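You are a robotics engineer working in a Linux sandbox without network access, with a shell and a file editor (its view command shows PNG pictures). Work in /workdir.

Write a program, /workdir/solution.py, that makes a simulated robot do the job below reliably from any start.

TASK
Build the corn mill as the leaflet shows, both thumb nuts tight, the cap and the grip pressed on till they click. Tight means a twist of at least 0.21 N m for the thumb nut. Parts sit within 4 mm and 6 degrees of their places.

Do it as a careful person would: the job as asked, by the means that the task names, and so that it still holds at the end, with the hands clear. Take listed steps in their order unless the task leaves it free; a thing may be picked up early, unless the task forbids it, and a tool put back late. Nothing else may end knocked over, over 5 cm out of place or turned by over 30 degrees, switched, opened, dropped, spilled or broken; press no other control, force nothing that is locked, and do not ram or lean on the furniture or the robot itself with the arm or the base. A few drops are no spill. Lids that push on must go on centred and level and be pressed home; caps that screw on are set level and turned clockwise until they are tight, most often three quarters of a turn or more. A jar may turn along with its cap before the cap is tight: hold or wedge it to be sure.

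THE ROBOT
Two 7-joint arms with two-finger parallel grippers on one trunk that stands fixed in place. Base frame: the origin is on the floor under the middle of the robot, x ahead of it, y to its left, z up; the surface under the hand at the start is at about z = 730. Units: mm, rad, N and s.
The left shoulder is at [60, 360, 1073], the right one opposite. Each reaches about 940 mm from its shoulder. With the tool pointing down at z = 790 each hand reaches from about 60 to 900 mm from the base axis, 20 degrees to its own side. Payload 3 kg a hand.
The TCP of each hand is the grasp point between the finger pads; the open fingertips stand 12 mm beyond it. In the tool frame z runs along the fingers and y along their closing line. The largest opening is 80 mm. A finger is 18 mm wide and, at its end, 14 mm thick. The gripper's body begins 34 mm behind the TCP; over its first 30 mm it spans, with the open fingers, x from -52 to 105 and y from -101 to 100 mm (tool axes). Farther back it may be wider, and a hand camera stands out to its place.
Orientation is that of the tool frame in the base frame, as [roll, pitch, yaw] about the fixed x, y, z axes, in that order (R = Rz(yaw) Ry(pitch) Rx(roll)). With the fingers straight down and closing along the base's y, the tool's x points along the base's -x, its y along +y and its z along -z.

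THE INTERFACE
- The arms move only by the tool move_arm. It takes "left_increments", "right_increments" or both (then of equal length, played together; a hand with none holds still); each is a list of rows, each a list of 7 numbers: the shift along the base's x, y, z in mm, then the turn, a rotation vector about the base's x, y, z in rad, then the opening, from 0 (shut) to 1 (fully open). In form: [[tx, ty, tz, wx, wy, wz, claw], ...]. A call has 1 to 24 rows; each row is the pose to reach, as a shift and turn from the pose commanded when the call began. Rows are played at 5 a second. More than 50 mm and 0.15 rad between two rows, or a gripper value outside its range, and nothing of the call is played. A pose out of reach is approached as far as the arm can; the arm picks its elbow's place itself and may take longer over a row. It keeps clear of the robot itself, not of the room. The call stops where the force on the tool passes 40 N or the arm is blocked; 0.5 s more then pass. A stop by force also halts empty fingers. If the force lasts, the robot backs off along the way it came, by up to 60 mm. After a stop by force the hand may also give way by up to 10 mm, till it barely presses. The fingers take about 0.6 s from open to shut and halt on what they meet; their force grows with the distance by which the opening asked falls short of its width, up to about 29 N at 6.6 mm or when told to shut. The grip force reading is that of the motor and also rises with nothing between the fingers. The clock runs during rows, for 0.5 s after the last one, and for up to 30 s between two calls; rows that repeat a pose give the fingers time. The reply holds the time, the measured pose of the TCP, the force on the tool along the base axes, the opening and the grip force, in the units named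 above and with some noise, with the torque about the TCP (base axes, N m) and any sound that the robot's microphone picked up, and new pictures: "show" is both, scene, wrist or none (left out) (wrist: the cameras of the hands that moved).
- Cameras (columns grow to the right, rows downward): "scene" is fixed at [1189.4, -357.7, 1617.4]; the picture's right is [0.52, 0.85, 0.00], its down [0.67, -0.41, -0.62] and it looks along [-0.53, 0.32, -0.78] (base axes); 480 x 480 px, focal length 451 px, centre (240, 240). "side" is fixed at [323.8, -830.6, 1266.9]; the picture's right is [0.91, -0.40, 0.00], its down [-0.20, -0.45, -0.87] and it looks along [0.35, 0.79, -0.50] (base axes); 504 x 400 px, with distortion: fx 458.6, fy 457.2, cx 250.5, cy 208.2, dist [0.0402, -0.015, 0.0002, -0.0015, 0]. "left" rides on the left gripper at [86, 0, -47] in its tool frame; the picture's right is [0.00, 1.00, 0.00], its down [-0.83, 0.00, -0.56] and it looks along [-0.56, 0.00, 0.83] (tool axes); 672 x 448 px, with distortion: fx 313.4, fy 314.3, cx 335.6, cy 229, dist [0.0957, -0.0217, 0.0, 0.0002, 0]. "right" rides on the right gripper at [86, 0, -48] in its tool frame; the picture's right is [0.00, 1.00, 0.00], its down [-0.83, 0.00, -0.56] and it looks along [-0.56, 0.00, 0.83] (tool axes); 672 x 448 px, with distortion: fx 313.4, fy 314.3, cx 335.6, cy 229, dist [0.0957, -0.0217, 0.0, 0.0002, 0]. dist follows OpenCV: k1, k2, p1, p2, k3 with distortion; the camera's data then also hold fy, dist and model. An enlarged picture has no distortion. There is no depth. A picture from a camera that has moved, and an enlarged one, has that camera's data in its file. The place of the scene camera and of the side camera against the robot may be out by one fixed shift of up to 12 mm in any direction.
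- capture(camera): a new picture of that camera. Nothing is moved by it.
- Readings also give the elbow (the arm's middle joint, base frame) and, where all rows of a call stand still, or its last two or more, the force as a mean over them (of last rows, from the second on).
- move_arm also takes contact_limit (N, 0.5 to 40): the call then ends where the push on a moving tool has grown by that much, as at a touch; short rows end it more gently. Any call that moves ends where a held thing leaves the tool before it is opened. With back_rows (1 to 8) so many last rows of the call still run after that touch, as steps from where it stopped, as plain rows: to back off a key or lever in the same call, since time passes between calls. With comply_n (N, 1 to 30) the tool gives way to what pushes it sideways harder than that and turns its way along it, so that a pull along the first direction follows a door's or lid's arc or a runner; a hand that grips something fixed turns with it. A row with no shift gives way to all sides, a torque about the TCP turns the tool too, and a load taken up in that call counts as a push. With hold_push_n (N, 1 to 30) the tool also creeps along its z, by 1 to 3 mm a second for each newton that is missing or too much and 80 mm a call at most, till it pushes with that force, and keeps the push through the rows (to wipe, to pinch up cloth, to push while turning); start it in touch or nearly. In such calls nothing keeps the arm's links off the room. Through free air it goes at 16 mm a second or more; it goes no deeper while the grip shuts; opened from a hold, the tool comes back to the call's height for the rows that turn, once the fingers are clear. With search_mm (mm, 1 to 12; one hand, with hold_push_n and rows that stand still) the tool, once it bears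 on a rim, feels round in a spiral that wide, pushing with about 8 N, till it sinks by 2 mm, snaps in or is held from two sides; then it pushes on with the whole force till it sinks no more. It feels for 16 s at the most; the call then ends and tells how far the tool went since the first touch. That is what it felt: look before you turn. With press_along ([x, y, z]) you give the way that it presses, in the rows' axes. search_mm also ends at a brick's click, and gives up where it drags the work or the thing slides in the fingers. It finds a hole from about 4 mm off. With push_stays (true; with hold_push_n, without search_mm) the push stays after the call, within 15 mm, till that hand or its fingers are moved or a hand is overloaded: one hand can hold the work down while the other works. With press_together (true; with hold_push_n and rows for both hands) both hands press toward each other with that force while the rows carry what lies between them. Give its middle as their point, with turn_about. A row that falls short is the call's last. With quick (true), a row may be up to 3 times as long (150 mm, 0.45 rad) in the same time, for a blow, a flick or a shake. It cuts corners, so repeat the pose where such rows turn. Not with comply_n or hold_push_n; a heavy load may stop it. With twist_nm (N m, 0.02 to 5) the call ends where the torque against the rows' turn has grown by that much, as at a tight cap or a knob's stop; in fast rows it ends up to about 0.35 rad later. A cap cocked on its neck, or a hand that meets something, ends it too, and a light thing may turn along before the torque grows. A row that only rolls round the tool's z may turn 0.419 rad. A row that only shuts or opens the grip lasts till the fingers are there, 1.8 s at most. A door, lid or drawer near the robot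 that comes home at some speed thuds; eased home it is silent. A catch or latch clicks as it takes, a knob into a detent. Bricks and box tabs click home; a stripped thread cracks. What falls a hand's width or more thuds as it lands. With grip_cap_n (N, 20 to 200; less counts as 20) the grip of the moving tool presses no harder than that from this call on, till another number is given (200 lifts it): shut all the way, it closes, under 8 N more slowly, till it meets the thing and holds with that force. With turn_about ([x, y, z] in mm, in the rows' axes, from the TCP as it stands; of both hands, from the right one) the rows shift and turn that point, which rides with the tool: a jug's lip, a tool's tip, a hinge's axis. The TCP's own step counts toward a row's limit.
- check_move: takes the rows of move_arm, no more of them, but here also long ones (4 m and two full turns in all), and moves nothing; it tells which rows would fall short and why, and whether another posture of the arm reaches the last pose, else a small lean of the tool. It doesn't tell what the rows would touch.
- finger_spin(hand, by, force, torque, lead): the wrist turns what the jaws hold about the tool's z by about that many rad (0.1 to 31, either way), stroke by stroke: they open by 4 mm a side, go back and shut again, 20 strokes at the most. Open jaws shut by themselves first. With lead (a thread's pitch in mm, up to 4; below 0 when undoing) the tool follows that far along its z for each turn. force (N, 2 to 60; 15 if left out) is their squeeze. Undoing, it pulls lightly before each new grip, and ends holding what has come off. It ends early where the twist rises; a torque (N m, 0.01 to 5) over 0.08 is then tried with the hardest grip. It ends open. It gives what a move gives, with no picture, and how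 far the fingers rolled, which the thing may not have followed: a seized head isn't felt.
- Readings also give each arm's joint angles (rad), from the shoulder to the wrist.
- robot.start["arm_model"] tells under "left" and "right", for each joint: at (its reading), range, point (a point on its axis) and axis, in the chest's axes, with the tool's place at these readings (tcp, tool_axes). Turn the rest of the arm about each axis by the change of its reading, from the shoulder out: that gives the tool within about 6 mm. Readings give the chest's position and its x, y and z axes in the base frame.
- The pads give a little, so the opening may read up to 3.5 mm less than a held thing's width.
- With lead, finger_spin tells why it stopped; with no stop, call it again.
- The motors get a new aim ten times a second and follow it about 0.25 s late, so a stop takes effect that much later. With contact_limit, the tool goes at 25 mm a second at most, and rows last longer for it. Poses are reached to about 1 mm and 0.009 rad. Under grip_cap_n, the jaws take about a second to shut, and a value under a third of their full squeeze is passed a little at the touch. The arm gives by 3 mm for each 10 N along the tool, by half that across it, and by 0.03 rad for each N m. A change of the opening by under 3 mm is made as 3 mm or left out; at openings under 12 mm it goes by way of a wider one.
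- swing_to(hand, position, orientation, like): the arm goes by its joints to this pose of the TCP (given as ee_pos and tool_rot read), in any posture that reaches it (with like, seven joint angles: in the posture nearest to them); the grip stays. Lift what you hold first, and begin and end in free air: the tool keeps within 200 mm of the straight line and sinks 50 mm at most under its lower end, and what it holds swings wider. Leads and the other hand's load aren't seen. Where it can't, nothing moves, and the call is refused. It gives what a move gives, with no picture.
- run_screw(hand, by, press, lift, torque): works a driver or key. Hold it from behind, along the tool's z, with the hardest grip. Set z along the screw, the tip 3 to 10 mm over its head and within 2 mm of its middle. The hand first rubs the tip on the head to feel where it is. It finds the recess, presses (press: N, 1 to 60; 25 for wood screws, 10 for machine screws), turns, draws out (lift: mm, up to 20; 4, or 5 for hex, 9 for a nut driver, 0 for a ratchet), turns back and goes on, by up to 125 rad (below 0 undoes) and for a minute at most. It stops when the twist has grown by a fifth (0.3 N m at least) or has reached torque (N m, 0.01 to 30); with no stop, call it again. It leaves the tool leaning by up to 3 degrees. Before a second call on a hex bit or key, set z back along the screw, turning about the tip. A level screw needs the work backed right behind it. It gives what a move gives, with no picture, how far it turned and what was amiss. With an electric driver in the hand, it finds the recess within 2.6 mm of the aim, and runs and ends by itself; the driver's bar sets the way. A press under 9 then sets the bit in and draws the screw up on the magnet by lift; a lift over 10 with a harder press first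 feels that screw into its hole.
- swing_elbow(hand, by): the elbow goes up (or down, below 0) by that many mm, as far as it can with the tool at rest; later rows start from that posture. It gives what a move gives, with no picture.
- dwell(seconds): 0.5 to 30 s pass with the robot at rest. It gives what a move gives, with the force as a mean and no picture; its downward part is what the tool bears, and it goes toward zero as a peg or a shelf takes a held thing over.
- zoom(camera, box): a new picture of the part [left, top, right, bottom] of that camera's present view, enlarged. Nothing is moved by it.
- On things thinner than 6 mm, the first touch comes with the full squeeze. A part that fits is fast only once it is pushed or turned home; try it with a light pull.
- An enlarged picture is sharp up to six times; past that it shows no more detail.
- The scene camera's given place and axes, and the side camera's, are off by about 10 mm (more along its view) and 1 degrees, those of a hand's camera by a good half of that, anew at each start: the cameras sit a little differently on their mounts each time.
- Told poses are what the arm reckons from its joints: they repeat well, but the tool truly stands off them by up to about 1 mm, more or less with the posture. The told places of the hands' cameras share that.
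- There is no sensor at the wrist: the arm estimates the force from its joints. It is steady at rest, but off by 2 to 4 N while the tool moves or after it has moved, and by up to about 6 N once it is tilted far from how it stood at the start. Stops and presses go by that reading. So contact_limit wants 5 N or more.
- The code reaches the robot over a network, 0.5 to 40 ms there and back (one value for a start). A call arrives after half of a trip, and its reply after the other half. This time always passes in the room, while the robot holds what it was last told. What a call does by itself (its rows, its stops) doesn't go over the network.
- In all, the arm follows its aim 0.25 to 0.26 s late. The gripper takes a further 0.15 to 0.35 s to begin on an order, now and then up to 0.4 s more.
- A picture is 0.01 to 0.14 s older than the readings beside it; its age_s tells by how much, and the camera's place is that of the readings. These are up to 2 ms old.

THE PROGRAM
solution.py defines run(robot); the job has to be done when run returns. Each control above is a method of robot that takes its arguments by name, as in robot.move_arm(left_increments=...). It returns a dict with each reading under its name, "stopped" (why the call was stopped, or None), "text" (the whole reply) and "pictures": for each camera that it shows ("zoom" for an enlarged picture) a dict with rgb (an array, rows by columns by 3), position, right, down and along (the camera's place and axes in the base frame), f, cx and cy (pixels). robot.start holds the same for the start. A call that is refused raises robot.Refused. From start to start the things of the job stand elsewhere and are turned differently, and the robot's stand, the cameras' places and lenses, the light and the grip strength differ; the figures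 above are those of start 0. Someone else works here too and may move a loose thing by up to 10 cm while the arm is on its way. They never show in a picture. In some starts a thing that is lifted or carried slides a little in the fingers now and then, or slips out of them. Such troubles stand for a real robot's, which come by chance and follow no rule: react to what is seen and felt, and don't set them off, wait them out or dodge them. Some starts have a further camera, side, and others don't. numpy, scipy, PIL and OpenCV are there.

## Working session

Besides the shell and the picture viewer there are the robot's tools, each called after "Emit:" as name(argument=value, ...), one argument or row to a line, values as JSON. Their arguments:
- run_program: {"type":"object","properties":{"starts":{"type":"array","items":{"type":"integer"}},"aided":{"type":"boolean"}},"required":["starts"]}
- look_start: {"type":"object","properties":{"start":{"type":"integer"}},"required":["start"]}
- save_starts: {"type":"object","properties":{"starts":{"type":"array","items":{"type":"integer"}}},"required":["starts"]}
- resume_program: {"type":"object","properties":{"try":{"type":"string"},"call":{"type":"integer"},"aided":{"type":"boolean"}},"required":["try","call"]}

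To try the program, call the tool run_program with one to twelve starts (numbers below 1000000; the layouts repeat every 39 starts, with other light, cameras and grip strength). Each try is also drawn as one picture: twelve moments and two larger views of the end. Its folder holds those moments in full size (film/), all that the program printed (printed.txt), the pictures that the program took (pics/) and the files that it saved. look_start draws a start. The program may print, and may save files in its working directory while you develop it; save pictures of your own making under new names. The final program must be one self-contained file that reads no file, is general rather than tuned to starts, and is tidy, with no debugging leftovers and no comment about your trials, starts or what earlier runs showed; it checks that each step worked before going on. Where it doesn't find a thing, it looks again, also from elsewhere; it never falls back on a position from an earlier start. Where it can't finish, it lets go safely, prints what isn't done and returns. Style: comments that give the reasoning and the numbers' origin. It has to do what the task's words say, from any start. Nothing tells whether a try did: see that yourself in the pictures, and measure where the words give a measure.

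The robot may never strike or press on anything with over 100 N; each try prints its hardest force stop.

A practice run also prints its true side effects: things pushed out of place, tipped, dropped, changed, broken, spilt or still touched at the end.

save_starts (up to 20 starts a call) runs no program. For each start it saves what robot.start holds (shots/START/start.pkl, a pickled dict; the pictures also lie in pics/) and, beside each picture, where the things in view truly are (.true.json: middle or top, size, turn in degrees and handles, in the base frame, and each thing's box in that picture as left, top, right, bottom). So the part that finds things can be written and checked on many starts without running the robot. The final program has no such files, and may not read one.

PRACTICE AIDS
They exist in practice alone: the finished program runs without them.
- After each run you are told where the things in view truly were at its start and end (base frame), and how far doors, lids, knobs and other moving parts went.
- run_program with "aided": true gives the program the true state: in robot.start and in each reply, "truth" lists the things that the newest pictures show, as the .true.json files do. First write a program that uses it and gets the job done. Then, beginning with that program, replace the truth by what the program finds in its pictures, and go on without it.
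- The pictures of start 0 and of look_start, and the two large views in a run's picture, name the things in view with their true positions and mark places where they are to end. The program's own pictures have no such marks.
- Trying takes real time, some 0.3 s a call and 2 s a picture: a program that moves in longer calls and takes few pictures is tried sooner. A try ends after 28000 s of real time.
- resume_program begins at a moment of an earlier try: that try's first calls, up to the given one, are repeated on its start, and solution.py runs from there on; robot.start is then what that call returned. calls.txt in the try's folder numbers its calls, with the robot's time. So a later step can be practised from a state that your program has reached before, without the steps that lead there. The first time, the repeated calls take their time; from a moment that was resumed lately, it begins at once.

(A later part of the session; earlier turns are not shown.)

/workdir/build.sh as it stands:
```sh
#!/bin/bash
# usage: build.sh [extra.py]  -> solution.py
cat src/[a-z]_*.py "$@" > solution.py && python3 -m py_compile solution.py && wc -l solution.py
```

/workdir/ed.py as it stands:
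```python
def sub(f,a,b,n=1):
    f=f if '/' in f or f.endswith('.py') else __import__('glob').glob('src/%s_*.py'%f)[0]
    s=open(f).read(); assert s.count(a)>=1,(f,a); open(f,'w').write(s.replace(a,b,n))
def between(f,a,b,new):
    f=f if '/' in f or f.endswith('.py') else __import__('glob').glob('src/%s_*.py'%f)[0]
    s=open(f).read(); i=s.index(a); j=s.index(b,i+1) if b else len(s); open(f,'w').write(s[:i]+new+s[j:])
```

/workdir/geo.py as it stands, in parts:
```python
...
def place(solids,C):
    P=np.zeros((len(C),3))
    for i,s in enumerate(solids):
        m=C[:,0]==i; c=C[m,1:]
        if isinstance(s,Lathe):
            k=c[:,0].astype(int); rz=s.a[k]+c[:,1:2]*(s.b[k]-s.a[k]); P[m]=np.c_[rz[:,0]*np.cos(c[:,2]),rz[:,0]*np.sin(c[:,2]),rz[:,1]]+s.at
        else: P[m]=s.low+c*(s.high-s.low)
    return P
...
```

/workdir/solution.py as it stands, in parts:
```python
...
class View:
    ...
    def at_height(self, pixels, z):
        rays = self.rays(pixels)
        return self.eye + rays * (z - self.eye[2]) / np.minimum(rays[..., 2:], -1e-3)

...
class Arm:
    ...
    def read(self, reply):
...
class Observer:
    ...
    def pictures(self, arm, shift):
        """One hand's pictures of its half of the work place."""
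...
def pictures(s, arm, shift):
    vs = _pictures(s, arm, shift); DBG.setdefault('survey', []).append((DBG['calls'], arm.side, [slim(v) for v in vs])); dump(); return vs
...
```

```bash
cd /workdir && sed -n 1,370p src/i_build.py
```

```text
# ----------------------------------------------------------------------------------------------
# Getting about and looking
# ----------------------------------------------------------------------------------------------

# Coloured and large things first: what is found is then left out of the search for the rest.
SEARCH_ORDER = ("bridge", "bed", "runner", "crank", "bush", "nut1", "nut2", "grip", "cap", "pan", "hopper", "shaft")
# The left hand's poses for a survey (x, y, z, yaw, forward pitch); the right hand's mirror them.
SURVEY = [(560, 330, 1090, 0.0, 0.3), (620, 300, 1070, 0.15, 0.0), (560, 170, 1060, 0.8, 0.15),
          (600, 330, 1050, -0.9, 0.1), (600, 60, 1080, 0.0, 0.35), (560, 90, 1050, -0.15, -0.25)]
# From one survey to the next the poses are shifted by these, to see past whatever hid a part.
SURVEY_SHIFTS = [(0, 0, 0), (70, -40, -20), (-90, -20, -10)]


class Observer:
    """Moves the hands about in free air and keeps the world up to date."""

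    def __init__(self, robot):
        self.robot = robot
        self.arms = [Arm(robot, "left"), Arm(robot, "right")]
        self.world = World()
        self.planner = Planner(self.world, self.arms)
        self.shifts = itertools.cycle(SURVEY_SHIFTS)

    def go(self, arm, *goals, **options):
        stopped = arm.move(*goals, **options)
        if stopped:
            raise Trouble(stopped)

    def settle(self, arm, T):
        """Corrects the pose if it is off by more than the half millimetre by which the joints stick."""
        for _ in range(2):
            if np.linalg.norm((arm.p - T[:3, 3]) * (1, 1, 0.5)) > 0.8 or np.linalg.norm(arm.T[:3, 2] - T[:3, 2]) > 0.009:
                self.go(arm, T, rest=1)
        if np.linalg.norm(arm.p - T[:3, 3]) > 3:
            raise Trouble(f"the {arm.side} hand does not get to its place")

    def follow(self, arm, *goals):
        """Goes through the goals, halting to mend the posture before the elbow strays or the arm nears the wall."""
        def strays(q):
            near = self.world.board is None or self.planner.link_gaps(arm, q, arm.held).min() < 15
            return arm.elbow_offset(q) > (30 if near else 70)

        poses = arm.path(*goals)
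        while poses:
            count = next((k for k, q in enumerate(arm.postures(poses)) if k > 1 and strays(q)), len(poses))
            self.go(arm, *poses[:count], rest=int(count == len(poses)))
            poses = poses[count:]
            if poses:
                arm.straighten()

    def park(self, arm):
        home = shifted(arm.home, (0, -arm.sign * 90 * bool(arm.held), 0))  # the pan stands out 160 mm to the side
        if np.linalg.norm(arm.p - home[:3, 3]) > 20:
            self.follow(arm, *(self.planner.route(arm, home) if self.world.board is not None else [home]))
            if abs(arm.q[2]) > 0.25:
                arm.straighten()

    def travel(self, arm, goal):
        """Takes a hand to a pose by a free way, with the other one parked, and lets it come to rest."""
        for other in self.arms:
            if other is not arm:
                self.park(other)
        self.follow(arm, *self.planner.route(arm, goal))

    def pictures(self, arm, shift):
        """One hand's pictures of its half of the work place."""
        for each in self.arms:
            self.park(each)
        views, middle = [arm.capture()], sum(each.home[1, 3] for each in self.arms) / 2
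        for *place, yaw, pitch in SURVEY:
            axes = rot_z(arm.sign * yaw) @ rot((0, pitch, 0)) @ DOWN
            self.follow(arm, arm.within_reach(pose(np.add(place, shift) * (1, arm.sign, 1) + (0, middle, 0), axes)))
            views.append(arm.capture())
        return views

    def first_look(self, shift):
        """Calibrates both cameras roughly and finds the base, the board and the leaflet. Returns the pictures."""
        world, views, places = self.world, [], []
        for arm in self.arms:
            arm.mount = np.eye(4)
            own = self.pictures(arm, shift)
            arm.mount, features = calibrate(own)
            arm.white = white_of(own)
            for view in own:
                view.set_mount(arm.mount)
                view.white = arm.white
            views += own
            places.append(features)
        leaflet = fit_leaflet(np.vstack(places))
        world.fixtures = [leaflet] if leaflet else []
        if leaflet and world.find("base", views) > 0.4:
            world.poses["base"] = pose(np.r_[world.poses["base"][:2, 3], BOARD_Z], rot_z(heading(world.poses["base"])))
            world.find_board(views)
            for arm in self.arms:  # as far out of the other arm's way as the wall allows
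                arm.home[1, 3] = world.board[1, 3] + arm.sign * 400
        return views

    def survey(self, wanted, in_mill=lambda name: ()):
        """Looks over the whole work place, from new places each time, till the wanted parts are found.
        in_mill gives the poses in which such a part may have stuck in the mill."""
        world = self.world
        loose = [name for name in SEARCH_ORDER if name not in world.built + [arm.held for arm in self.arms]]
        for shift in itertools.islice(self.shifts, len(SURVEY_SHIFTS)):
            if world.board is None:
                views = self.first_look(shift)
                if world.board is None:
                    continue
            else:
                views = [view for arm in self.arms if not arm.held for view in self.pictures(arm, shift)]
                world.follow_mill(views)
                if "crank" in world.built:
                    world.follow_crank(views)
            for name in loose:
                if name in world.poses:
                    world.confirm(name, views)
            for name in loose:
                if name not in world.poses:
                    world.find(name, views, in_mill(name) if name in wanted else ())
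            if all(name in world.poses for name in wanted if name in loose):
                return

    def calibrate_on_base(self, arm):
        """Corrects the camera's mount with the base as its target, seen from four sides."""
        world, views = self.world, []
        over = world.poses["base"][:3, 3] + UP * (STUD_TOP + 50)
        for turn in (0.9, -0.3, -1.5, -2.7):
            self.travel(arm, pose(over, tool_axes(arm.azimuth(over) + arm.sign * turn)))
            views.append(arm.capture())
        T, seen = best_fit(SHAPES["base"], [world.poses["base"]], views, world.things("base"), reach=4.0,
                           spread=(5, 5, 0.01, 1e-4, 1e-4, 0.1), remount=True)
        if seen < 0.6:
            raise Trouble("the base is not where it was")
        world.poses["base"], arm.mount = T, views[0].mount

    def find_front(self):
        """Turns the base's pose so that -y is its lettered side, the one that faces the reader in the leaflet."""
        world, arm = self.world, self.arms[1]
        base = world.poses["base"] @ pose(R=rot_z(np.pi * (world.poses["base"][0, 1] < 0)))
        self.travel(arm, base @ pose((0, -170, 150), rot_z(np.pi / 2) @ rot((0, 0.2, 0)) @ DOWN))
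        x, z = np.meshgrid(np.arange(-112, 112, 0.5), np.arange(6.0, 13.0))
        side = apply(base, np.stack([x, 0 * x - 60, z], -1))
        view = arm.zoom(side.reshape(-1, 3), 5.0)
        shade = np.log(sample(view.smooth, view.project(side))[..., 0] + 10)
        pattern = abs(shade - cv2.GaussianBlur(shade, (25, 1), 6))
        shown = visible(view, side.reshape(-1, 3), world.things("base")).reshape(x.shape)
        # The letters fill the middle 120 mm of that side; the rest of it is plain.
        letters, plain = (pattern[shown & where] for where in (abs(x) < 55, abs(x) > 68))
        away = min(len(letters), len(plain)) > 100 and np.median(letters) < 2 * np.median(plain)
        world.poses["base"] = base @ pose(R=rot_z(np.pi * away))

    def look_at(self, arm, shape, starts, hiding, margin=8.0, **options):
        """Fits a shape, expected at one of the starts, to an enlarged picture: its pose and the quality."""
        view = arm.zoom(np.vstack([apply(T, shape.hull) for T in starts]), margin)
        return close_fit(shape, starts, view, hiding, **options)

    def hiding(self, arm, *but, tool=None):
        """What may hide a thing from an arm's camera, the part in its fingers included."""
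        held = [(shape_of(arm.held), (arm.T if tool is None else tool) @ arm.hold)] if arm.held else []
        return self.world.things(arm.held, *but) + held

    def is_seen(self, arm, name):
        """Tells whether the camera sees a part where it was."""
        T = self.world.poses[name]
        return self.look_at(arm, shape_of(name), [T], self.hiding(arm, name), spread=(1, 1, 0.5, 0.01, 0.01, 0.01))[1] > 0.6

    def look_at_loose(self, arm, name):
        """Measures a loose part from close by, whichever way it lies."""
        world, shape, T = self.world, shape_of(name), self.world.poses[name]
        view, others = arm.zoom(apply(T, shape.hull), 15.0), world.things(name)

        def refit(start, tipping=(0.1, 0.1)):
            return close_fit(shape, [start], view, others, (4, 4, 2, *tipping, 0.1), axes=start[:3, :3], reach=5.0)

        found = refit(T)
        if found[1] < GOOD:
            again = world.lie(name, [view], GOOD, apply(T, shape.middle), bearing(name, T), world.level(name))
            found = again if again[1] > found[1] + 0.04 else found
        T, seen = found
        if seen * shaft_like(name, T, [view]) < SEEN:
            world.absent.append((name, world.poses.pop(name)[:3, 3]))
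            raise Trouble(f"the {name} is not where it was")
        if name == "bridge" and abs(T[2, 1]) < 0.26:  # it cannot lie slightly rolled, but may look so
            T, _ = refit(T @ turned(np.eye(4), rot((-np.arcsin(T[2, 1]), 0, 0)), shape.middle), (1e-3, 0.1))
        elif 4 < tilt(T) < 15 and name != "shaft":  # a slight tilt has to fit better than none
            level, as_level = refit(tipped_to(name, T, 0), (1e-3, 1e-3))
            T = level if as_level > seen - 0.02 else T
        if is_reversed(name, T, view):
            T, _ = refit(end_for_end(name, T))
        world.poses[name] = world.grounded(name, T, view.eye)

    def inspect(self, name):
        """Measures a part with an upright hand, from where one of its ends shows best. Returns the arm."""
        shape, T, best = shape_of(name), self.world.poses[name], (-np.inf, None, None)
        middle = apply(T, shape.middle)
        for arm, turn in itertools.product(self.arms, np.arange(-2.5, 2.6, 0.5)):
            axes = tool_axes(arm.middle_yaw(middle) + turn)
            P = self.planner.clear(arm, pose(middle + axes @ (50, 0, -90), axes))  # the camera looks down at 45 degrees
            q = arm.solve(P)
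            if q is not None and min(self.planner.room(arm, P), self.planner.link_gaps(arm, q).min()) > 10:
                lens = arm.lens_at(P)
                merit = (share_shown(lens, shape, T, self.world.things(name)) + abs(unit(lens.eye - middle) @ T[:3, 2])
                         - 0.03 * abs(wrap(yaw_and_lean(axes)[0] - arm.azimuth(middle))) + arm.sign * middle[1] / 2000)
                best = max(best, (merit, arm, P), key=lambda entry: entry[0])
        _, arm, P = best
        if arm:
            arm.opening = 60.0
            self.travel(arm, P)
            self.look_at_loose(arm, name)
        return arm

    def look_in_hand(self, arm):
        """Measures how the part sits in the fingers. It may have slid down or swung about the closing
        line; the many-sided walls also turn as the pads close on them."""
        name, axes = arm.held, arm.T[:3, :3]
        T, pinch = arm.T @ arm.hold, apply(arm.T, (0, 0, 6))
        twists = np.arange(-4, 5) * {"pan": 0.035, "hopper": 0.035, "crank": 0.07, "bridge": 0.08}.get(name, 0)
        about = T[:3, 0 if name == "bridge" else 2]
        changes = sorted(set(itertools.product((0, 4, 8, 14), (0, -0.12, 0.12, -0.24, 0.24), twists)),
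                         key=lambda change: np.abs(change) @ (0.02, 1, 0.5))
        starts = [shifted(turned(T, rot(swing * axes[:, 1]) @ rot(twist * about), pinch), -drop * UP)
                  for drop, swing, twist in changes]
        view = arm.zoom(apply(T, shape_of(name).hull), 12.0)
        T, seen = close_fit(shape_of(name), starts, view, [], (2, 1.5, 3, 0.04, 0.1, 0.08), axes, apply(inv(T), pinch))
        if seen < SEEN:
            raise Trouble(f"the {name} is not seen in the fingers")
        arm.hold = inv(arm.T) @ T


# ----------------------------------------------------------------------------------------------
# Building the mill
# ----------------------------------------------------------------------------------------------

# The leaflet's steps. For each part: what takes it, and the heights of its foot over the foot of
# the base where it first meets that, where the fingers let go of it, and where it is home.
# The bridge is let go early, since the shaft would meet the palm; the nuts stop on their threads,
# the cap and the grip on their catches.
Step = collections.namedtuple("Step", "onto first free home")
STEPS = {"pan": Step("peg", 40, 19, 19), "bed": Step("peg", 52, 40, 40), "runner": Step("bed", 82, 62, 62),
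         "hopper": Step("runner", 104, 84, 84), "shaft": Step("bed", 82, 52, 52), "bridge": Step("posts", 162, 147, 140),
         "nut1": Step("post", 162, 157, 150), "nut2": Step("post", 162, 157, 150), "bush": Step("shaft", 193, 141, 141),
         "crank": Step("shaft", 193, 160, 160), "cap": Step("shaft", 193, 184, 183), "grip": Step("crank", 200, 176, 170)}
# How far each of those may be from where it was last seen (mm, rad), about its foot.
PLAY = {"shaft": (0.5, 0.5, 0.3, 0.02, 0.02, 1e-4), "crank": (1, 1, 0.5, 0.02, 0.02, 0.1), "posts": (1, 1, 0.3, 1e-4, 1e-4, 0.005)}
ON_THE_SHAFT = ("crank", "cap", "grip")  # these lean with the shaft, and droop and turn on it
PITCH = 1.25  # of the studs' thread, M8
TWISTS = (0.32, 0.27, 0.25)  # N m, try by try: well over the 0.21 asked for, if the fingers can hold that
SEATED = 0.3  # N m: a free nut turns with next to no twist, but the reading wanders by 0.1 to 0.2
TOUCH = 7.0  # N: well over the 2 to 4 N by which the force reading wanders
TRIES = 8


def report(trouble):
    print(f"{type(trouble).__name__}: {trouble}")


class Builder(Observer):
    def __init__(self, robot):
        super().__init__(robot)
        self.last_plan = None
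        self.doubts = []  # what was done but could not be confirmed

    def seat(self, name, height=None):
        """The pose that a part has in the mill, at home or at another height."""
        world = self.world
        x, y, turn = {"nut1": (-STUD_X, 0, 0), "nut2": (STUD_X, 0, 0), "crank": (0, 0, -np.pi / 2),
                      "grip": (0, -PIN_X, 0)}.get(name, (0, 0, 0))
        if name == "grip" and "crank" in world.built:  # wherever that has turned to
            x, y, _ = apply(inv(world.poses["base"]) @ world.poses["crank"], (PIN_X, 0, 0))
        return world.poses["base"] @ pose((x, y, height or STEPS[name].home), rot_z(turn))

    def goal(self, name):
        return self.seat(name, STEPS[name].free)

    def height(self, T):
        return T[2, 3] - self.world.poses["base"][2, 3]

    # Taking a part and letting it go

    def sighting(self, name, part, tool):
        """A pose with the tool's axes from which the camera sees all of the part."""
        shape = shape_of(name)
        along = apply(inv(tool), apply(part, shape.middle))[2]
        return backed(tool, max(40.0, 55 + 0.6 * min(shape.radius, 85) - along))

    def pick(self, plan):
        """Takes a part. Returns False, with empty fingers, if it lies otherwise than the plan assumed."""
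        world, name, arm = self.world, plan.name, plan.arm
        self.last_plan, (grasp, _, width, arm.opening, _) = plan, plan.grasp
        self.travel(arm, self.sighting(name, plan.pick, plan.pick @ grasp))
        self.look_at_loose(arm, name)
        part = nearest_spin(name, world.poses[name], plan.pick)
        tool = part @ grasp
        change = inv(plan.pick @ grasp) @ tool
        if np.linalg.norm(change[:3, 3]) > 8 or np.linalg.norm(rotvec(change[:3, :3])) > 0.08:
            return False
        if arm.move(backed(tool, 30), tool, contact_limit=10, rest=1) and np.linalg.norm(arm.p - tool[:3, 3]) > 2.5:
            raise Trouble(f"the hand met something on its way to the {name}")
        self.settle(arm, tool)
        arm.set_opening(0)
        if not max(width - 4.5, 0.5) < arm.gap < width + 2.5:
            raise Trouble(f"the fingers closed to {arm.gap:.1f} mm on the {name}")
        # After a trouble it goes back to where it lay; but not into the mill, if it had stuck there.
        stuck = part[2, 3] > BOARD_Z + 30 and name != "shaft"
        spot = next(self.planner.spots(name), [part])[0] if stuck else part
        self.last_plan = plan._replace(pick=nearest_spin(name, spot, part))
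        del world.poses[name]
        arm.held, arm.hold, arm.held_width = name, inv(grasp), arm.gap
        if arm.move(shifted(arm.T, 35 * UP), contact_limit=25):  # no part weighs more than 10 N
            world.poses[name], arm.held = part, None
            raise Trouble(f"the {name} is stuck")
        return True

    def release(self, arm):
        """Opens the fingers and draws the hand up till its camera sees the part."""
        name, T = arm.held, arm.T @ arm.hold
        self.world.poses[name], arm.held = T, None
        arm.set_opening(arm.gap + SPARE)
        self.go(arm, shifted(arm.T, UP * np.linalg.norm((self.sighting(name, T, arm.T) - arm.T)[:3, 3])), step=25.0, rest=1)

    def set_down(self, arm, spot):
        """Lets the held part down at a place till it touches, and lets go."""
        name = arm.held
        self.travel(arm, shifted(spot, 25 * UP) @ inv(arm.hold))
        with contextlib.suppress(Trouble):  # unseen, it is put down by touch alone
            self.look_in_hand(arm)
        tool = nearest_spin(name, spot, arm.T @ arm.hold) @ inv(arm.hold)
        self.go(arm, shifted(tool, 12 * UP), rest=1)
        arm.move(shifted(tool, -4 * UP), contact_limit=TOUCH)
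        self.release(arm)

    def plan_in_turn(self, name, T):
        """The plan for a part at T as it will be when the parts before it are in the mill."""
        later = copy.copy(self.world)
        later.poses = dict(later.poses, **{part: self.seat(part) for part in itertools.takewhile(name.__ne__, STEPS)})
        return Planner(later, self.arms, margin=4.0).plan(name, T, self.goal(name))

    def plan_aside(self, name):
        """The plan that lays a part where it can be built in from, or at least nearer to upright."""
        T, second = self.world.poses[name], None
        spots = list(self.planner.spots(name))
        for (_, settled), plan in zip(spots, self.planner.plans(name, T, [spot for spot, _ in spots])):
            if plan and self.plan_in_turn(name, settled):
                return plan
            if plan and tilt(settled) < tilt(T) + 5:
                second = second or plan
        return second

    def plan_room(self, name):
        """The plan that lays a part aside, or else its nearest neighbour, which may be what blocks it."""
        world = self.world
        loose = [other for other in world.poses if other not in (name, "shaft", *world.built)]
        gaps = world.room(apply(world.poses[name], shape_of(name).hull), [(shape_of(other), world.poses[other]) for other in loose])
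        near = [other for gap, other in sorted(zip(gaps.min(1), loose)) if gap < 60]
        return next(filter(None, map(self.plan_aside, [name, *near])), None)

    def lay_aside(self, plan):
        if self.pick(plan):
            self.set_down(plan.arm, plan.place)
            if tilt(plan.place) > 6:
                self.inspect(plan.name)

    def make_reachable(self, name):
        """Lays a part aside while there is room, if the growing mill would get in the hand's way."""
        for _ in range(5):
            T = self.world.poses.get(name)
            if T is None or np.linalg.norm((T - self.world.poses["base"])[:2, 3]) > 280 or self.plan_in_turn(name, T):
                return
            plan = self.plan_room(name)
            if plan:
                self.lay_aside(plan)
```

```bash
cd /workdir && sed -n 370,730p src/i_build.py
```

```text
                self.lay_aside(plan)
            else:
                self.inspect(name)

    def fetch(self, name):
        """Takes a part for the mill, by way of other places if it has to be turned first. Returns the plan."""
        if name not in self.world.poses:
            raise Trouble(f"the {name} is not found")
        look = tilt(self.world.poses[name]) > 6
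        for _ in range(7):
            if look:
                self.inspect(name)
            before = self.world.poses[name]
            plan = self.planner.plan(name, before, self.goal(name))
            if plan and self.pick(plan):
                return plan
            aside = not plan and self.plan_room(name)
            if aside:
                self.lay_aside(aside)
            elif look and not plan:
                break
            look = not (plan or aside) or tilt(self.world.poses[name]) > tilt(before) + 30
        raise Trouble(f"there is no way to take the {name}")

    # Putting it in

    def receiver(self, name):
        """The shape and the pose of what takes a part."""
        onto = STEPS[name].onto
        foot = shifted(self.seat(name), -UP * STEPS[name].home)
        return SHAPES[onto], self.world.poses.get(onto, foot)

    def lookout(self, arm, tool):
        """The free pose near tool from which the camera sees most of the receiver, past the held part."""
        onto, best = STEPS[arm.held].onto, (-1.0, tool)
        shape, T = self.receiver(arm.held)
        if leaning(tool) > 0.45:  # a camera that looks from the side cannot tell how far off a thing is
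            tool = arm.upright(tool)
        # The bridge hides both posts unless it is turned across them.
        for x, y, turn in itertools.product((0, -25, -50), (0, -45, 45), (-0.6, 0.6) if onto == "posts" else (0,)):
            P = shifted(turned(tool, rot_z(turn), tool[:3, 3]), tool[:3, :3] @ (x, y, 0) * (1, 1, 0))
            P = self.planner.clear(arm, P)
            merit = share_shown(arm.lens_at(P), shape, T, self.hiding(arm, onto, "base", tool=P))
            merit *= 1 - np.linalg.norm(P[:3, 3] - tool[:3, 3]) / 350
            if merit > best[0] and arm.solve(P) is not None:
                best = (merit, P)
        return best[1]

    def look_at_mill(self, arm):
        """Measures the base, then the receiver. Returns the pose in which the held part meets it."""
        world, name = self.world, arm.held
        onto = STEPS[name].onto
        T, base_seen = self.look_at(arm, SHAPES["base"], [world.poses["base"]], self.hiding(arm, "base"),
                                    spread=(1.5, 1.5, 0.5, 1e-4, 1e-4, 0.01))
        if base_seen > SEEN:
            world.move_mill(T)
        shape, expected = self.receiver(name)
        starts = [expected @ pose(R=rot_z(turn)) for turn in ((0, 0.07, -0.07, 0.14, -0.14) if onto == "crank" else (0,))]
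        T, seen = self.look_at(arm, shape, starts, self.hiding(arm, onto, "base"), pivot=np.zeros(3),
                               spread=PLAY.get(onto, (1, 1, 0.3, 1e-3, 1e-3, 1e-4)))
        if seen < SEEN:  # little shows of some receivers; then it has to do that the rest of the mill is in place
            if onto == "crank" or base_seen < 0.6 and not any(self.is_seen(arm, part) for part in world.built[:-4:-1]):
                raise Trouble(f"the {onto} is not where it was")
            T = expected
        if onto in world.poses:
            world.poses[onto] = T
        if name == "bush":  # it has to find the bore of the bridge as well
            bore, seen = self.look_at(arm, SHAPES["bore"], [self.seat("bridge")], self.hiding(arm, "bridge"), spread=PLAY["posts"])
            world.poses["bridge"] = bore if seen > SEEN else self.seat("bridge")
        entry = self.seat(name, STEPS[name].first)
        foot = T @ pose((PIN_X * (onto == "crank"), 0, 0))
        entry[:3, 3] = apply(foot, (0, 0, entry[2, 3] - foot[2, 3]))
        if name in ("bridge", "grip"):  # upright, the grip would jam on the pin of the drooping crank
            entry[:3, :3] = T[:3, :3]
        return entry

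    def lower(self, arm, entry):
        """Brings the held part over its entry and lets it down till it touches."""
        name, step, lean, up = arm.held, STEPS[arm.held], leaning(arm.T), entry[:3, 2]
        self.travel(arm, shifted(entry, 18 * up) @ inv(arm.hold))
        if abs(leaning(arm.T) - lean) > 0.3:  # its weight now pulls another way
            self.look_in_hand(arm)
        entry = nearest_spin(name, entry, arm.T @ arm.hold)
        tool = entry @ inv(arm.hold)
        self.go(arm, shifted(tool, 8 * up), rest=1)
        self.settle(arm, shifted(tool, 8 * up))
        way = [shifted(tool, (step.free - step.first - 3 * (name != "bridge")) * up)]
        if name == "bush":  # the shaft leans till the bush takes it along to the middle of the bridge
            across = (self.world.poses["bridge"] - entry)[:3, 3] * (1, 1, 0)
            way = [shifted(tool, -12 * up), shifted(tool, across - 30 * up), shifted(way[0], across)]
        arm.move(*way, contact_limit=TOUCH)

    def is_down(self, arm):
        """Tells whether the held part is as deep as it should be; it may have slid in the fingers."""
        def short():
            return self.height(arm.T @ arm.hold) - STEPS[arm.held].free

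        if abs(short()) > 2:
            self.look_in_hand(arm)
        return short() < (10 if arm.held == "grip" else 2)  # 10 mm on its pin, the grip slides down by itself

    def feel_in(self, arm):
        """Feels for the way in from where the held part stands on a rim."""
        name, start = arm.held, arm.T
        if name not in BY_THE_WALL:
            arm.play([start] * 3, hold_push_n=10, search_mm=3, press_along=[0, 0, -1])
            return
        # Under a lasting push these would tip out of the fingers, so they are tried at points round about.
        depth = self.height(start @ arm.hold) - STEPS[name].free
        for turn in np.pi * np.array([0, 1, 0.5, 1.5]):
            tool = shifted(start, rot_z(turn) @ (1.5, 0, 0))
            self.go(arm, shifted(arm.T, 6 * UP), shifted(tool, 5 * UP), rest=1)
            arm.move(shifted(tool, -(depth + 3) * UP), contact_limit=TOUCH)
            if start[2, 3] - arm.p[2] > 4:
                return

    def insert(self, arm, plan):
        name = arm.held
        axes = (plan.place @ plan.grasp.T)[:3, :3]

        def as_planned(T):
            """The same pose of the part, spun so that the tool stands as the plan has it."""
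            return nearest_spin(name, T, pose(R=axes) @ arm.hold)

        for tries in range(3):
            self.travel(arm, self.lookout(arm, as_planned(self.seat(name, STEPS[name].first + 15)) @ inv(arm.hold)))
            self.look_in_hand(arm)
            self.lower(arm, as_planned(self.look_at_mill(arm)))
            if self.is_down(arm):
                return
            # Feeling takes long, and comes only after a second look, or for a bush that is on the shaft already.
            if tries or name == "bush" and self.height(arm.T @ arm.hold) < STEPS[name].first - 10:
                self.feel_in(arm)
                if self.is_down(arm):
                    return
        raise Trouble(f"the {name} does not go on")

    def measure_in_mill(self, arm, name):
        """Measures a part that was let go in the mill, at whatever height it has stuck. Returns its height."""
        world, step, shape, others = self.world, STEPS[name], shape_of(name), self.world.things(name)
        T = pose(world.poses[name][:3, 3], rot_z(heading(world.poses[name])))
        expected = min(self.height(T), step.free) if name != "bridge" else step.home
        heights = sorted(np.arange(step.home, step.first + 1, 3.0), key=lambda height: abs(height - expected))
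        starts = [shifted(T, UP * (height - self.height(T))) for height in heights]
        view = arm.zoom(np.vstack([apply(T, shape.hull) for T in starts]), 8.0)
        tipping = 0.015
        if name in ON_THE_SHAFT:
            tipping = 0.04
            starts.insert(1, slide(shape, starts[0], [view], others, square(10, 1.0))[0])
        T, seen = close_fit(shape, starts, view, others, (2, 2, 3, tipping, tipping, 0.05))
        if seen < SEEN:
            raise Trouble(f"the {name} is not seen in its place")
        world.poses[name] = T
        return self.height(T)

    def come_over(self, arm, name, height, turning=False):
        """Brings the upright tool down on a part's axis, till the TCP is so high over its foot. The elbow
        swings as the wrist turns; so for turning, both start from their middle."""
        point = apply(self.world.poses[name], (0, 0, height))
        tool = arm.upright(pose(point, tool_axes(arm.middle_yaw(point)) if turning else arm.T[:3, :3]))
        self.follow(arm, raised(tool, max(arm.p[2], tool[2, 3] + 30)))
        if turning and arm.elbow_offset(arm.q) > 15:
            arm.straighten()
        self.go(arm, shifted(tool, 25 * UP), rest=1)
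        return arm.move(tool, contact_limit=TOUCH, rest=1)

    def run_down(self, arm, name):
        """Turns a nut down with long strokes of the wrist, till the twist rises as it meets the bridge."""
        step, stroke, wide = STEPS[name], 4.5, PINCH["nut"][0] + 8  # the last joint's range is 5.7 rad
        to_go = (min(self.height(self.world.poses[name]), step.free) - step.home) / PITCH * 2 * np.pi
        end = arm.middle_yaw(arm.p) - stroke / 2
        turn = max(arm.wrist_yaw(yaw_and_lean(arm.T[:3, :3])[0], arm.p) - end, 0)
        # The height is known to half a turn only, so the strokes may go on for that much longer.
        while not arm.roll(-turn, 0, twist_nm=SEATED) and to_go - turn > -np.pi:
            if arm.roll(stroke, wide, np.clip(to_go, 0, turn) * PITCH / (2 * np.pi)):
                raise Trouble(f"the open hand met something as it turned round the {name}")
            to_go, turn = to_go - turn, stroke
        arm.set_opening(wide)

    def tighten(self, arm, name):
        torques = list(TWISTS)
        for _ in range(6):
            arm.opening = PINCH["nut"][0] + SPARE
            if self.come_over(arm, name, 16, turning=True):
                raise Trouble(f"the hand met something on its way to the {name}")
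            self.run_down(arm, name)
            if self.measure_in_mill(arm, name) < STEPS[name].home + 1.5:
                reply = arm.read(self.robot.finger_spin(hand=arm.side, by=2, force=60, torque=torques.pop(0), lead=PITCH))
                arm.opening = arm.gap
                if "torque asked for" in reply["text"]:
                    return
            if not torques:
                break
        raise Trouble(f"the {name} does not get tight")

    def press(self, arm, name):
        """Presses the cap or the grip with the shut fingertips till it clicks. A push fit takes up to 24 N."""
        for force in (26, 30, 30):
            arm.set_opening(0)
            self.come_over(arm, name, shape_of(name).hull[:, 2].max() + 8)
            arm.play([arm.T] * 8, hold_push_n=force)
            arm.move(shifted(arm.T, 30 * UP), step=15.0)
            arm.set_opening(45)
            if any(each.clicks for each in self.arms):
                return
            height = self.measure_in_mill(arm, name)
        if height > STEPS[name].home + 1.5:
            raise Trouble(f"the {name} does not go home")
        self.doubts.append(f"the {name} is down, but no click was heard")

    def look_over(self, arm, name):
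        """Measures a part in the mill from right above it. Returns where it is in the base's frame."""
        arm.opening = PINCH[kind(name)][0] + SPARE
        point = apply(self.world.poses[name], (0, 0, 80))
        self.travel(arm, arm.upright(pose(point, arm.T[:3, :3])))
        self.measure_in_mill(arm, name)
        return apply(inv(self.world.poses["base"]), self.world.poses[name][:3, 3])

    def take_over(self, arm, name):
        """The arm to screw or press a part home with: the other one, if this one would be stretched there."""
        over = pose(apply(self.world.poses[name], (0, 0, 110)), DOWN)
        other = min(self.arms, key=lambda each: np.linalg.norm(each.shoulder - over[:3, 3]))
        if other is arm or np.allclose(arm.within_reach(over), over):
            return arm
        self.look_over(other, name)  # each camera has its own small error
        return other

    def nudge(self, arm, name, change):
        """Pinches the cap or the grip, gently moves it by a change of its pose, and lets go."""
        self.come_over(arm, name, PINCH[name][3] + 12)
        arm.set_opening(0)
        arm.move(change @ arm.T, contact_limit=10, rest=1)
        arm.set_opening(arm.gap + SPARE)
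        for part in ON_THE_SHAFT:
            self.world.poses[part] = change @ self.world.poses[part]

    def true_up(self):
        """Pressing on the grip leans the shaft by its play and may turn the crank; this undoes both."""
        base = self.world.poses["base"]
        arm = self.take_over(max(self.arms, key=lambda arm: np.linalg.norm(arm.p - arm.home[:3, 3])), "cap")
        # The crank droops by its own play, which moves the grip by 2 of the 4 mm allowed; 0.035 rad is 2 more.
        for slack in np.minimum(np.linspace(1, 4, 16), 1.75):
            x, y, _ = self.look_over(arm, "cap")
            if np.hypot(x, y) > 1.2 * slack:
                self.nudge(arm, "cap", pose(base[:3, :3] @ (-x, 0.7 - y, 0)))  # a little too far, as it springs back
                continue
            x, y, _ = self.look_over(arm, "grip")
            turn = np.arctan2(-x, -y)
            if abs(turn) < 0.02 * slack:
                return
            # Over 0.3 rad the straight way leaves the grip's arc by 0.7 mm, which the shaft's play takes up.
            self.nudge(arm, "grip", turned(np.eye(4), rot_z(np.clip(turn, -0.3, 0.3)), base[:3, 3]))
        raise Trouble("the crank does not stay square to the bridge")

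    def is_on(self, name):
        """Tells whether a part stands on its place and needs at most to be screwed or pressed home."""
        T, step = self.world.poses.get(name), STEPS[name]
        if T is None or not -4 < self.height(T) - step.home < 2.5 + (name != "bridge") * 1.3 * (step.free - step.home):
            return False
        if name == "grip":  # so high up and so far from the shaft, only the crank's pin can bear it
            return tilt(T) < 10 and abs(np.linalg.norm((T - self.seat("shaft"))[:2, 3]) - PIN_X) < 7
        return tilt(T) < 6 and np.linalg.norm((T - self.seat(name))[:2, 3]) < 4

    def build_in(self, name):
        arm = self.inspect(name) if self.is_on(name) else None
        if not (arm and self.is_on(name)):
            plan = self.fetch(name)
            arm = plan.arm
            self.insert(arm, plan)
            self.release(arm)
            self.measure_in_mill(arm, name)
            if not self.is_on(name):
                raise Trouble(f"the {name} is not on its place")
        if kind(name) == "nut":
            self.tighten(self.take_over(arm, name), name)
        elif name in ("cap", "grip"):
            self.press(self.take_over(arm, name), name)
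        self.world.built.append(name)
        for each in self.arms:
            each.clicks = 0

    # The whole job

    def prepare(self):
        world = self.world
        world.board, world.poses = None, {}
        self.survey(STEPS)
        if world.board is None:
            raise Trouble("the base is not found")
        if "shaft" in world.poses:
            world.fixtures.append((SOCKET, world.poses["shaft"]))
        for arm in self.arms:
            self.calibrate_on_base(arm)
        self.find_front()

    def withdraw(self):
        """Frees both hands of whatever they touch, and parks them, the lower one first."""
        for arm in sorted(self.arms, key=lambda arm: arm.p[2]):
            if not arm.held:
                arm.set_opening(max(arm.opening, arm.gap + SPARE * (arm.squeeze > 5)))
            self.park(arm)

    def put_back(self):
        for arm in self.arms:
            if arm.held:
                self.set_down(arm, self.last_plan.pick)

    def take_stock(self, *wanted):
        """After a trouble: finds out where everything is now, and empties the fingers."""
        def in_mill(name):
            return [self.seat(name, height) for height in np.arange(STEPS[name].home, STEPS[name].first + 8, 8.0)]

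        plan = self.last_plan
        if plan:
            self.planner.shunned += [(plan.arm, T @ plan.grasp.T) for T in (plan.pick, plan.place)]
        self.survey(wanted, in_mill)
        self.put_back()

    def attempt(self, step, *name):
        """Carries out a step, and begins it again after any trouble."""
        for tries in range(1, TRIES + 1):
            try:
                if tries > 1:
                    self.withdraw()
                    if step != self.prepare:
                        self.take_stock(*name)
                return step(*name)
            except Exception as trouble:  # a refused call or a fit that breaks down is met like any other trouble
                report(trouble)
                last = trouble
        raise Trouble(f"given up after {TRIES} tries: {last}")

    def build(self):
        try:
            self.attempt(self.prepare)
            for step in (self.make_reachable, self.build_in):
                for name in STEPS:
                    self.attempt(step, name)
            self.attempt(self.true_up)
        except Trouble as trouble:
            self.doubts.append(str(trouble))

    def finish(self):
        """Leaves the hands empty and clear of everything, as far as that can be done, and reports."""
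        for action in (self.withdraw, self.put_back, self.withdraw):
            try:
                action()
            except Exception as trouble:
                report(trouble)
        missing = [name for name in STEPS if name not in self.world.built]
        print("Not built in: " + ", ".join(missing) if missing else "All parts are built in.", *self.doubts, sep="\n")


def run(robot):
    builder = Builder(robot)
    builder.build()
    builder.finish()
```

```bash
cd /workdir && cp -r src /tmp/src_037 && python3 - <<'EOF'
p='src/a_head.py'
s=open(p).read()
doc='''"""Builds the corn mill in the order of its leaflet, with two arms and their hand cameras.

The hands first survey the work place. The parts are found by fitting their shapes to the edges in
those pictures. Each part is then measured from close by, taken, measured again in the fingers, let
down by touch on what takes it, and checked in its place. The nuts are screwed down till the wrist
feels the twist asked for; the cap and the grip are pressed till they click. After any trouble the
hands draw back, survey the work place anew, and begin the step again.
"""

'''
if not s.startswith('"""'):
    open(p,'w').write(doc+s)
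EOF
./build.sh && (python3 -m pyflakes solution.py 2>&1 | head -20); python3 - <<'EOF'
import ast,re,collections
src=open('/workdir/solution.py').read()
t=ast.parse(src)
names=collections.Counter(re.findall(r'[A-Za-z_][A-Za-z_0-9]*',src))
defs=set()
for n in ast.walk(t):
    if isinstance(n,(ast.FunctionDef,ast.ClassDef)): defs.add(n.name)
    if isinstance(n,ast.Name) and isinstance(n.ctx,ast.Store): defs.add(n.id)
    if isinstance(n,ast.Attribute) and isinstance(n.ctx,ast.Store): defs.add(n.attr)
    if isinstance(n,ast.arg): defs.add(n.arg)
    if isinstance(n,(ast.Import,ast.ImportFrom)):
        for a in n.names: defs.add(a.asname or a.name)
print('once:',[d for d in defs if names[d]<2])
# unused locals
for f in ast.walk(t):
    if isinstance(f,ast.FunctionDef):
        st={n.id for n in ast.walk(f) if isinstance(n,ast.Name) and isinstance(n.ctx,ast.Store)}|{a.arg for a in f.args.args}
        ld={n.id for n in ast.walk(f) if isinstance(n,ast.Name) and isinstance(n.ctx,ast.Load)}
        un=st-ld-{'_','self'}
        if un: print(f.name,un)
L=[(len(l),i+1) for i,l in enumerate(src.split('\n'))]
print(sorted(L)[-30:])
print(sum(l>120 for l,_ in L))
EOF
grep -n -i -E "start [0-9]|trial|earlier|debug|run [0-9]|layout" solution.py
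```

```text
2120 solution.py
python3.13: No module named pyflakes
once: ['run', 'at_height']
edges {'eye'}
[(120, 783), (120, 882), (120, 1062), (120, 1591), (120, 1634), (121, 375), (121, 590), (121, 1291), (121, 1345), (121, 1426), (121, 1633), (122, 1385), (122, 1635), (122, 1821), (122, 1951), (123, 1185), (123, 1210), (123, 1303), (124, 1558), (124, 1712), (125, 391), (125, 772), (125, 1071), (128, 807), (131, 1136), (131, 1637), (131, 1831), (132, 1746), (134, 816), (136, 785)]
25
```

```bash
cd /workdir && python3 - <<'EOF'
from ed import sub
sub('d','''    def at_height(self, pixels, z):
        rays = self.rays(pixels)
        return self.eye + rays * (z - self.eye[2]) / np.minimum(rays[..., 2:], -1e-3)

''','')
EOF
./build.sh; grep -n "\.rays(\|def rays\|\.mount\b" solution.py | head -20; cp solution.py /tmp/before_wrap.py; awk 'length>120 {print FILENAME":"FNR": "$0}' src/*.py
```

```text
2116 solution.py
395:        self.mount, self.T = mount, self.told @ mount
412:    def rays(self, pixels):
534:    prior, mount = T if prior is None else prior, views[0].mount
542:        middle, back = apply(T, pivot), inv(views[0].mount) @ mount
563:            view.set_mount(view.mount @ pose(step[6:9], rot(step[9:])))
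669:        self.mount, self.white = np.eye(4), None  # of the hand camera; both come from the survey
823:        return View(picture, self.mount, self.white, self.gap)
828:        self.lens.set_mount(self.mount)
1470:            arm.mount = np.eye(4)
1472:            arm.mount, features = calibrate(own)
1475:                view.set_mount(arm.mount)
1523:        world.poses["base"], arm.mount = T, views[0].mount
src/d_view.py:45:         return self.uncovered([(FINGER, tool @ pose(R=rot_z(turn)) @ pose((0, self.gap / 2, 0))) for turn in (0, np.pi)])
src/d_view.py:61:         off = ((log[..., 0] - log[..., 1] - red) / red_spread) ** 2 + ((log[..., 2] - log[..., 1] - blue) / blue_spread) ** 2
src/e_fit.py:107:     return np.mean(edges) * min([1.0] + [glare * np.mean(shares) + 0.2 for shares in paints.values() if len(shares) > 8])
src/f_arm.py:120:         return self.send([(T[:3, 3] - self.p, rotvec(T[:3, :3] @ self.T[:3, :3].T), self.opening) for T in poses], **options)
src/f_arm.py:133:             poses += [pose(p0 + k / count * (p1 - p0), tool_axes(yaw0 + k / count * (yaw1 - yaw0), lean0 + k / count * (lean1 - lean0)))
src/f_arm.py:155:         rows = [(0 * UP, 0 * UP, opening)] + [(-sink * UP, angle * k / count * UP, opening) for k in range(not sink, count + 1)]
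src/f_arm.py:164:                 self.read(self.robot.swing_to(hand=self.side, position=self.p.tolist(), orientation=angles.tolist(), like=q.tolist()))
src/g_world.py:222:             for tips in ([rot((side, 0, 0)) for side in (np.pi / 2, -np.pi / 2)], [rot((0, -0.26, 0)) @ rot((np.pi, 0, 0))]):
src/g_world.py:287:         T, seen = best_fit(shape, [self.poses["base"]], views, self.things("base"), reach=4.0, spread=(5, 5, 0.3, 1e-4, 1e-4, 0.1))
src/h_plan.py:25:            "crank": [((17, 0), (0, 0)), ((-17, 0), (0, 0)), ((90, 0), (90, 0)), ((-90, 0), (-90, 0)), ((0, -90), (90, 0))]}
src/h_plan.py:50:         yield pose((x, y, height), tool_axes(turn) @ rot((0, pitch, 0))), width, cost + 8 * pitch ** 2 * (name == "bridge")
src/h_plan.py:131:         hand, fingers = apply(T, HAND_POINTS), apply(T, finger_points(grasp.width + SPARE if placing else grasp.opening))
src/h_plan.py:143:         failures = sum(other is arm and np.linalg.norm((P - T)[:3] / (0.5, 0.5, 0.5, 40)) < 1 for other, P in self.shunned)
src/h_plan.py:185:             for x, y, turn in itertools.product((-215, -250, -285), range(-300, 301, 50), range(2, 10 if tipped else 3)):
src/h_plan.py:225:             for via in ([], [pose(inner, rot_z(arm.azimuth(inner) - arm.azimuth(T[:3, 3])) @ T[:3, :3]) for T in (A, B)]):
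src/i_build.py:32:             if np.linalg.norm((arm.p - T[:3, 3]) * (1, 1, 0.5)) > 0.8 or np.linalg.norm(arm.T[:3, 2] - T[:3, 2]) > 0.009:
src/i_build.py:164:         return self.look_at(arm, shape_of(name), [T], self.hiding(arm, name), spread=(1, 1, 0.5, 0.01, 0.01, 0.01))[1] > 0.6
src/i_build.py:239:          "hopper": Step("runner", 104, 84, 84), "shaft": Step("bed", 82, 52, 52), "bridge": Step("posts", 162, 147, 140),
src/i_build.py:241:          "crank": Step("shaft", 193, 160, 160), "cap": Step("shaft", 193, 184, 183), "grip": Step("crank", 200, 176, 170)}
src/i_build.py:243: PLAY = {"shaft": (0.5, 0.5, 0.3, 0.02, 0.02, 1e-4), "crank": (1, 1, 0.5, 0.02, 0.02, 0.1), "posts": (1, 1, 0.3, 1e-4, 1e-4, 0.005)}
src/i_build.py:318:         self.go(arm, shifted(arm.T, UP * np.linalg.norm((self.sighting(name, T, arm.T) - arm.T)[:3, 3])), step=25.0, rest=1)
src/i_build.py:352:         gaps = world.room(apply(world.poses[name], shape_of(name).hull), [(shape_of(other), world.poses[other]) for other in loose])
src/i_build.py:427:         starts = [expected @ pose(R=rot_z(turn)) for turn in ((0, 0.07, -0.07, 0.14, -0.14) if onto == "crank" else (0,))]
src/i_build.py:437:             bore, seen = self.look_at(arm, SHAPES["bore"], [self.seat("bridge")], self.hiding(arm, "bridge"), spread=PLAY["posts"])
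src/i_build.py:557:                 reply = arm.read(self.robot.finger_spin(hand=arm.side, by=2, force=60, torque=torques.pop(0), lead=PITCH))
```

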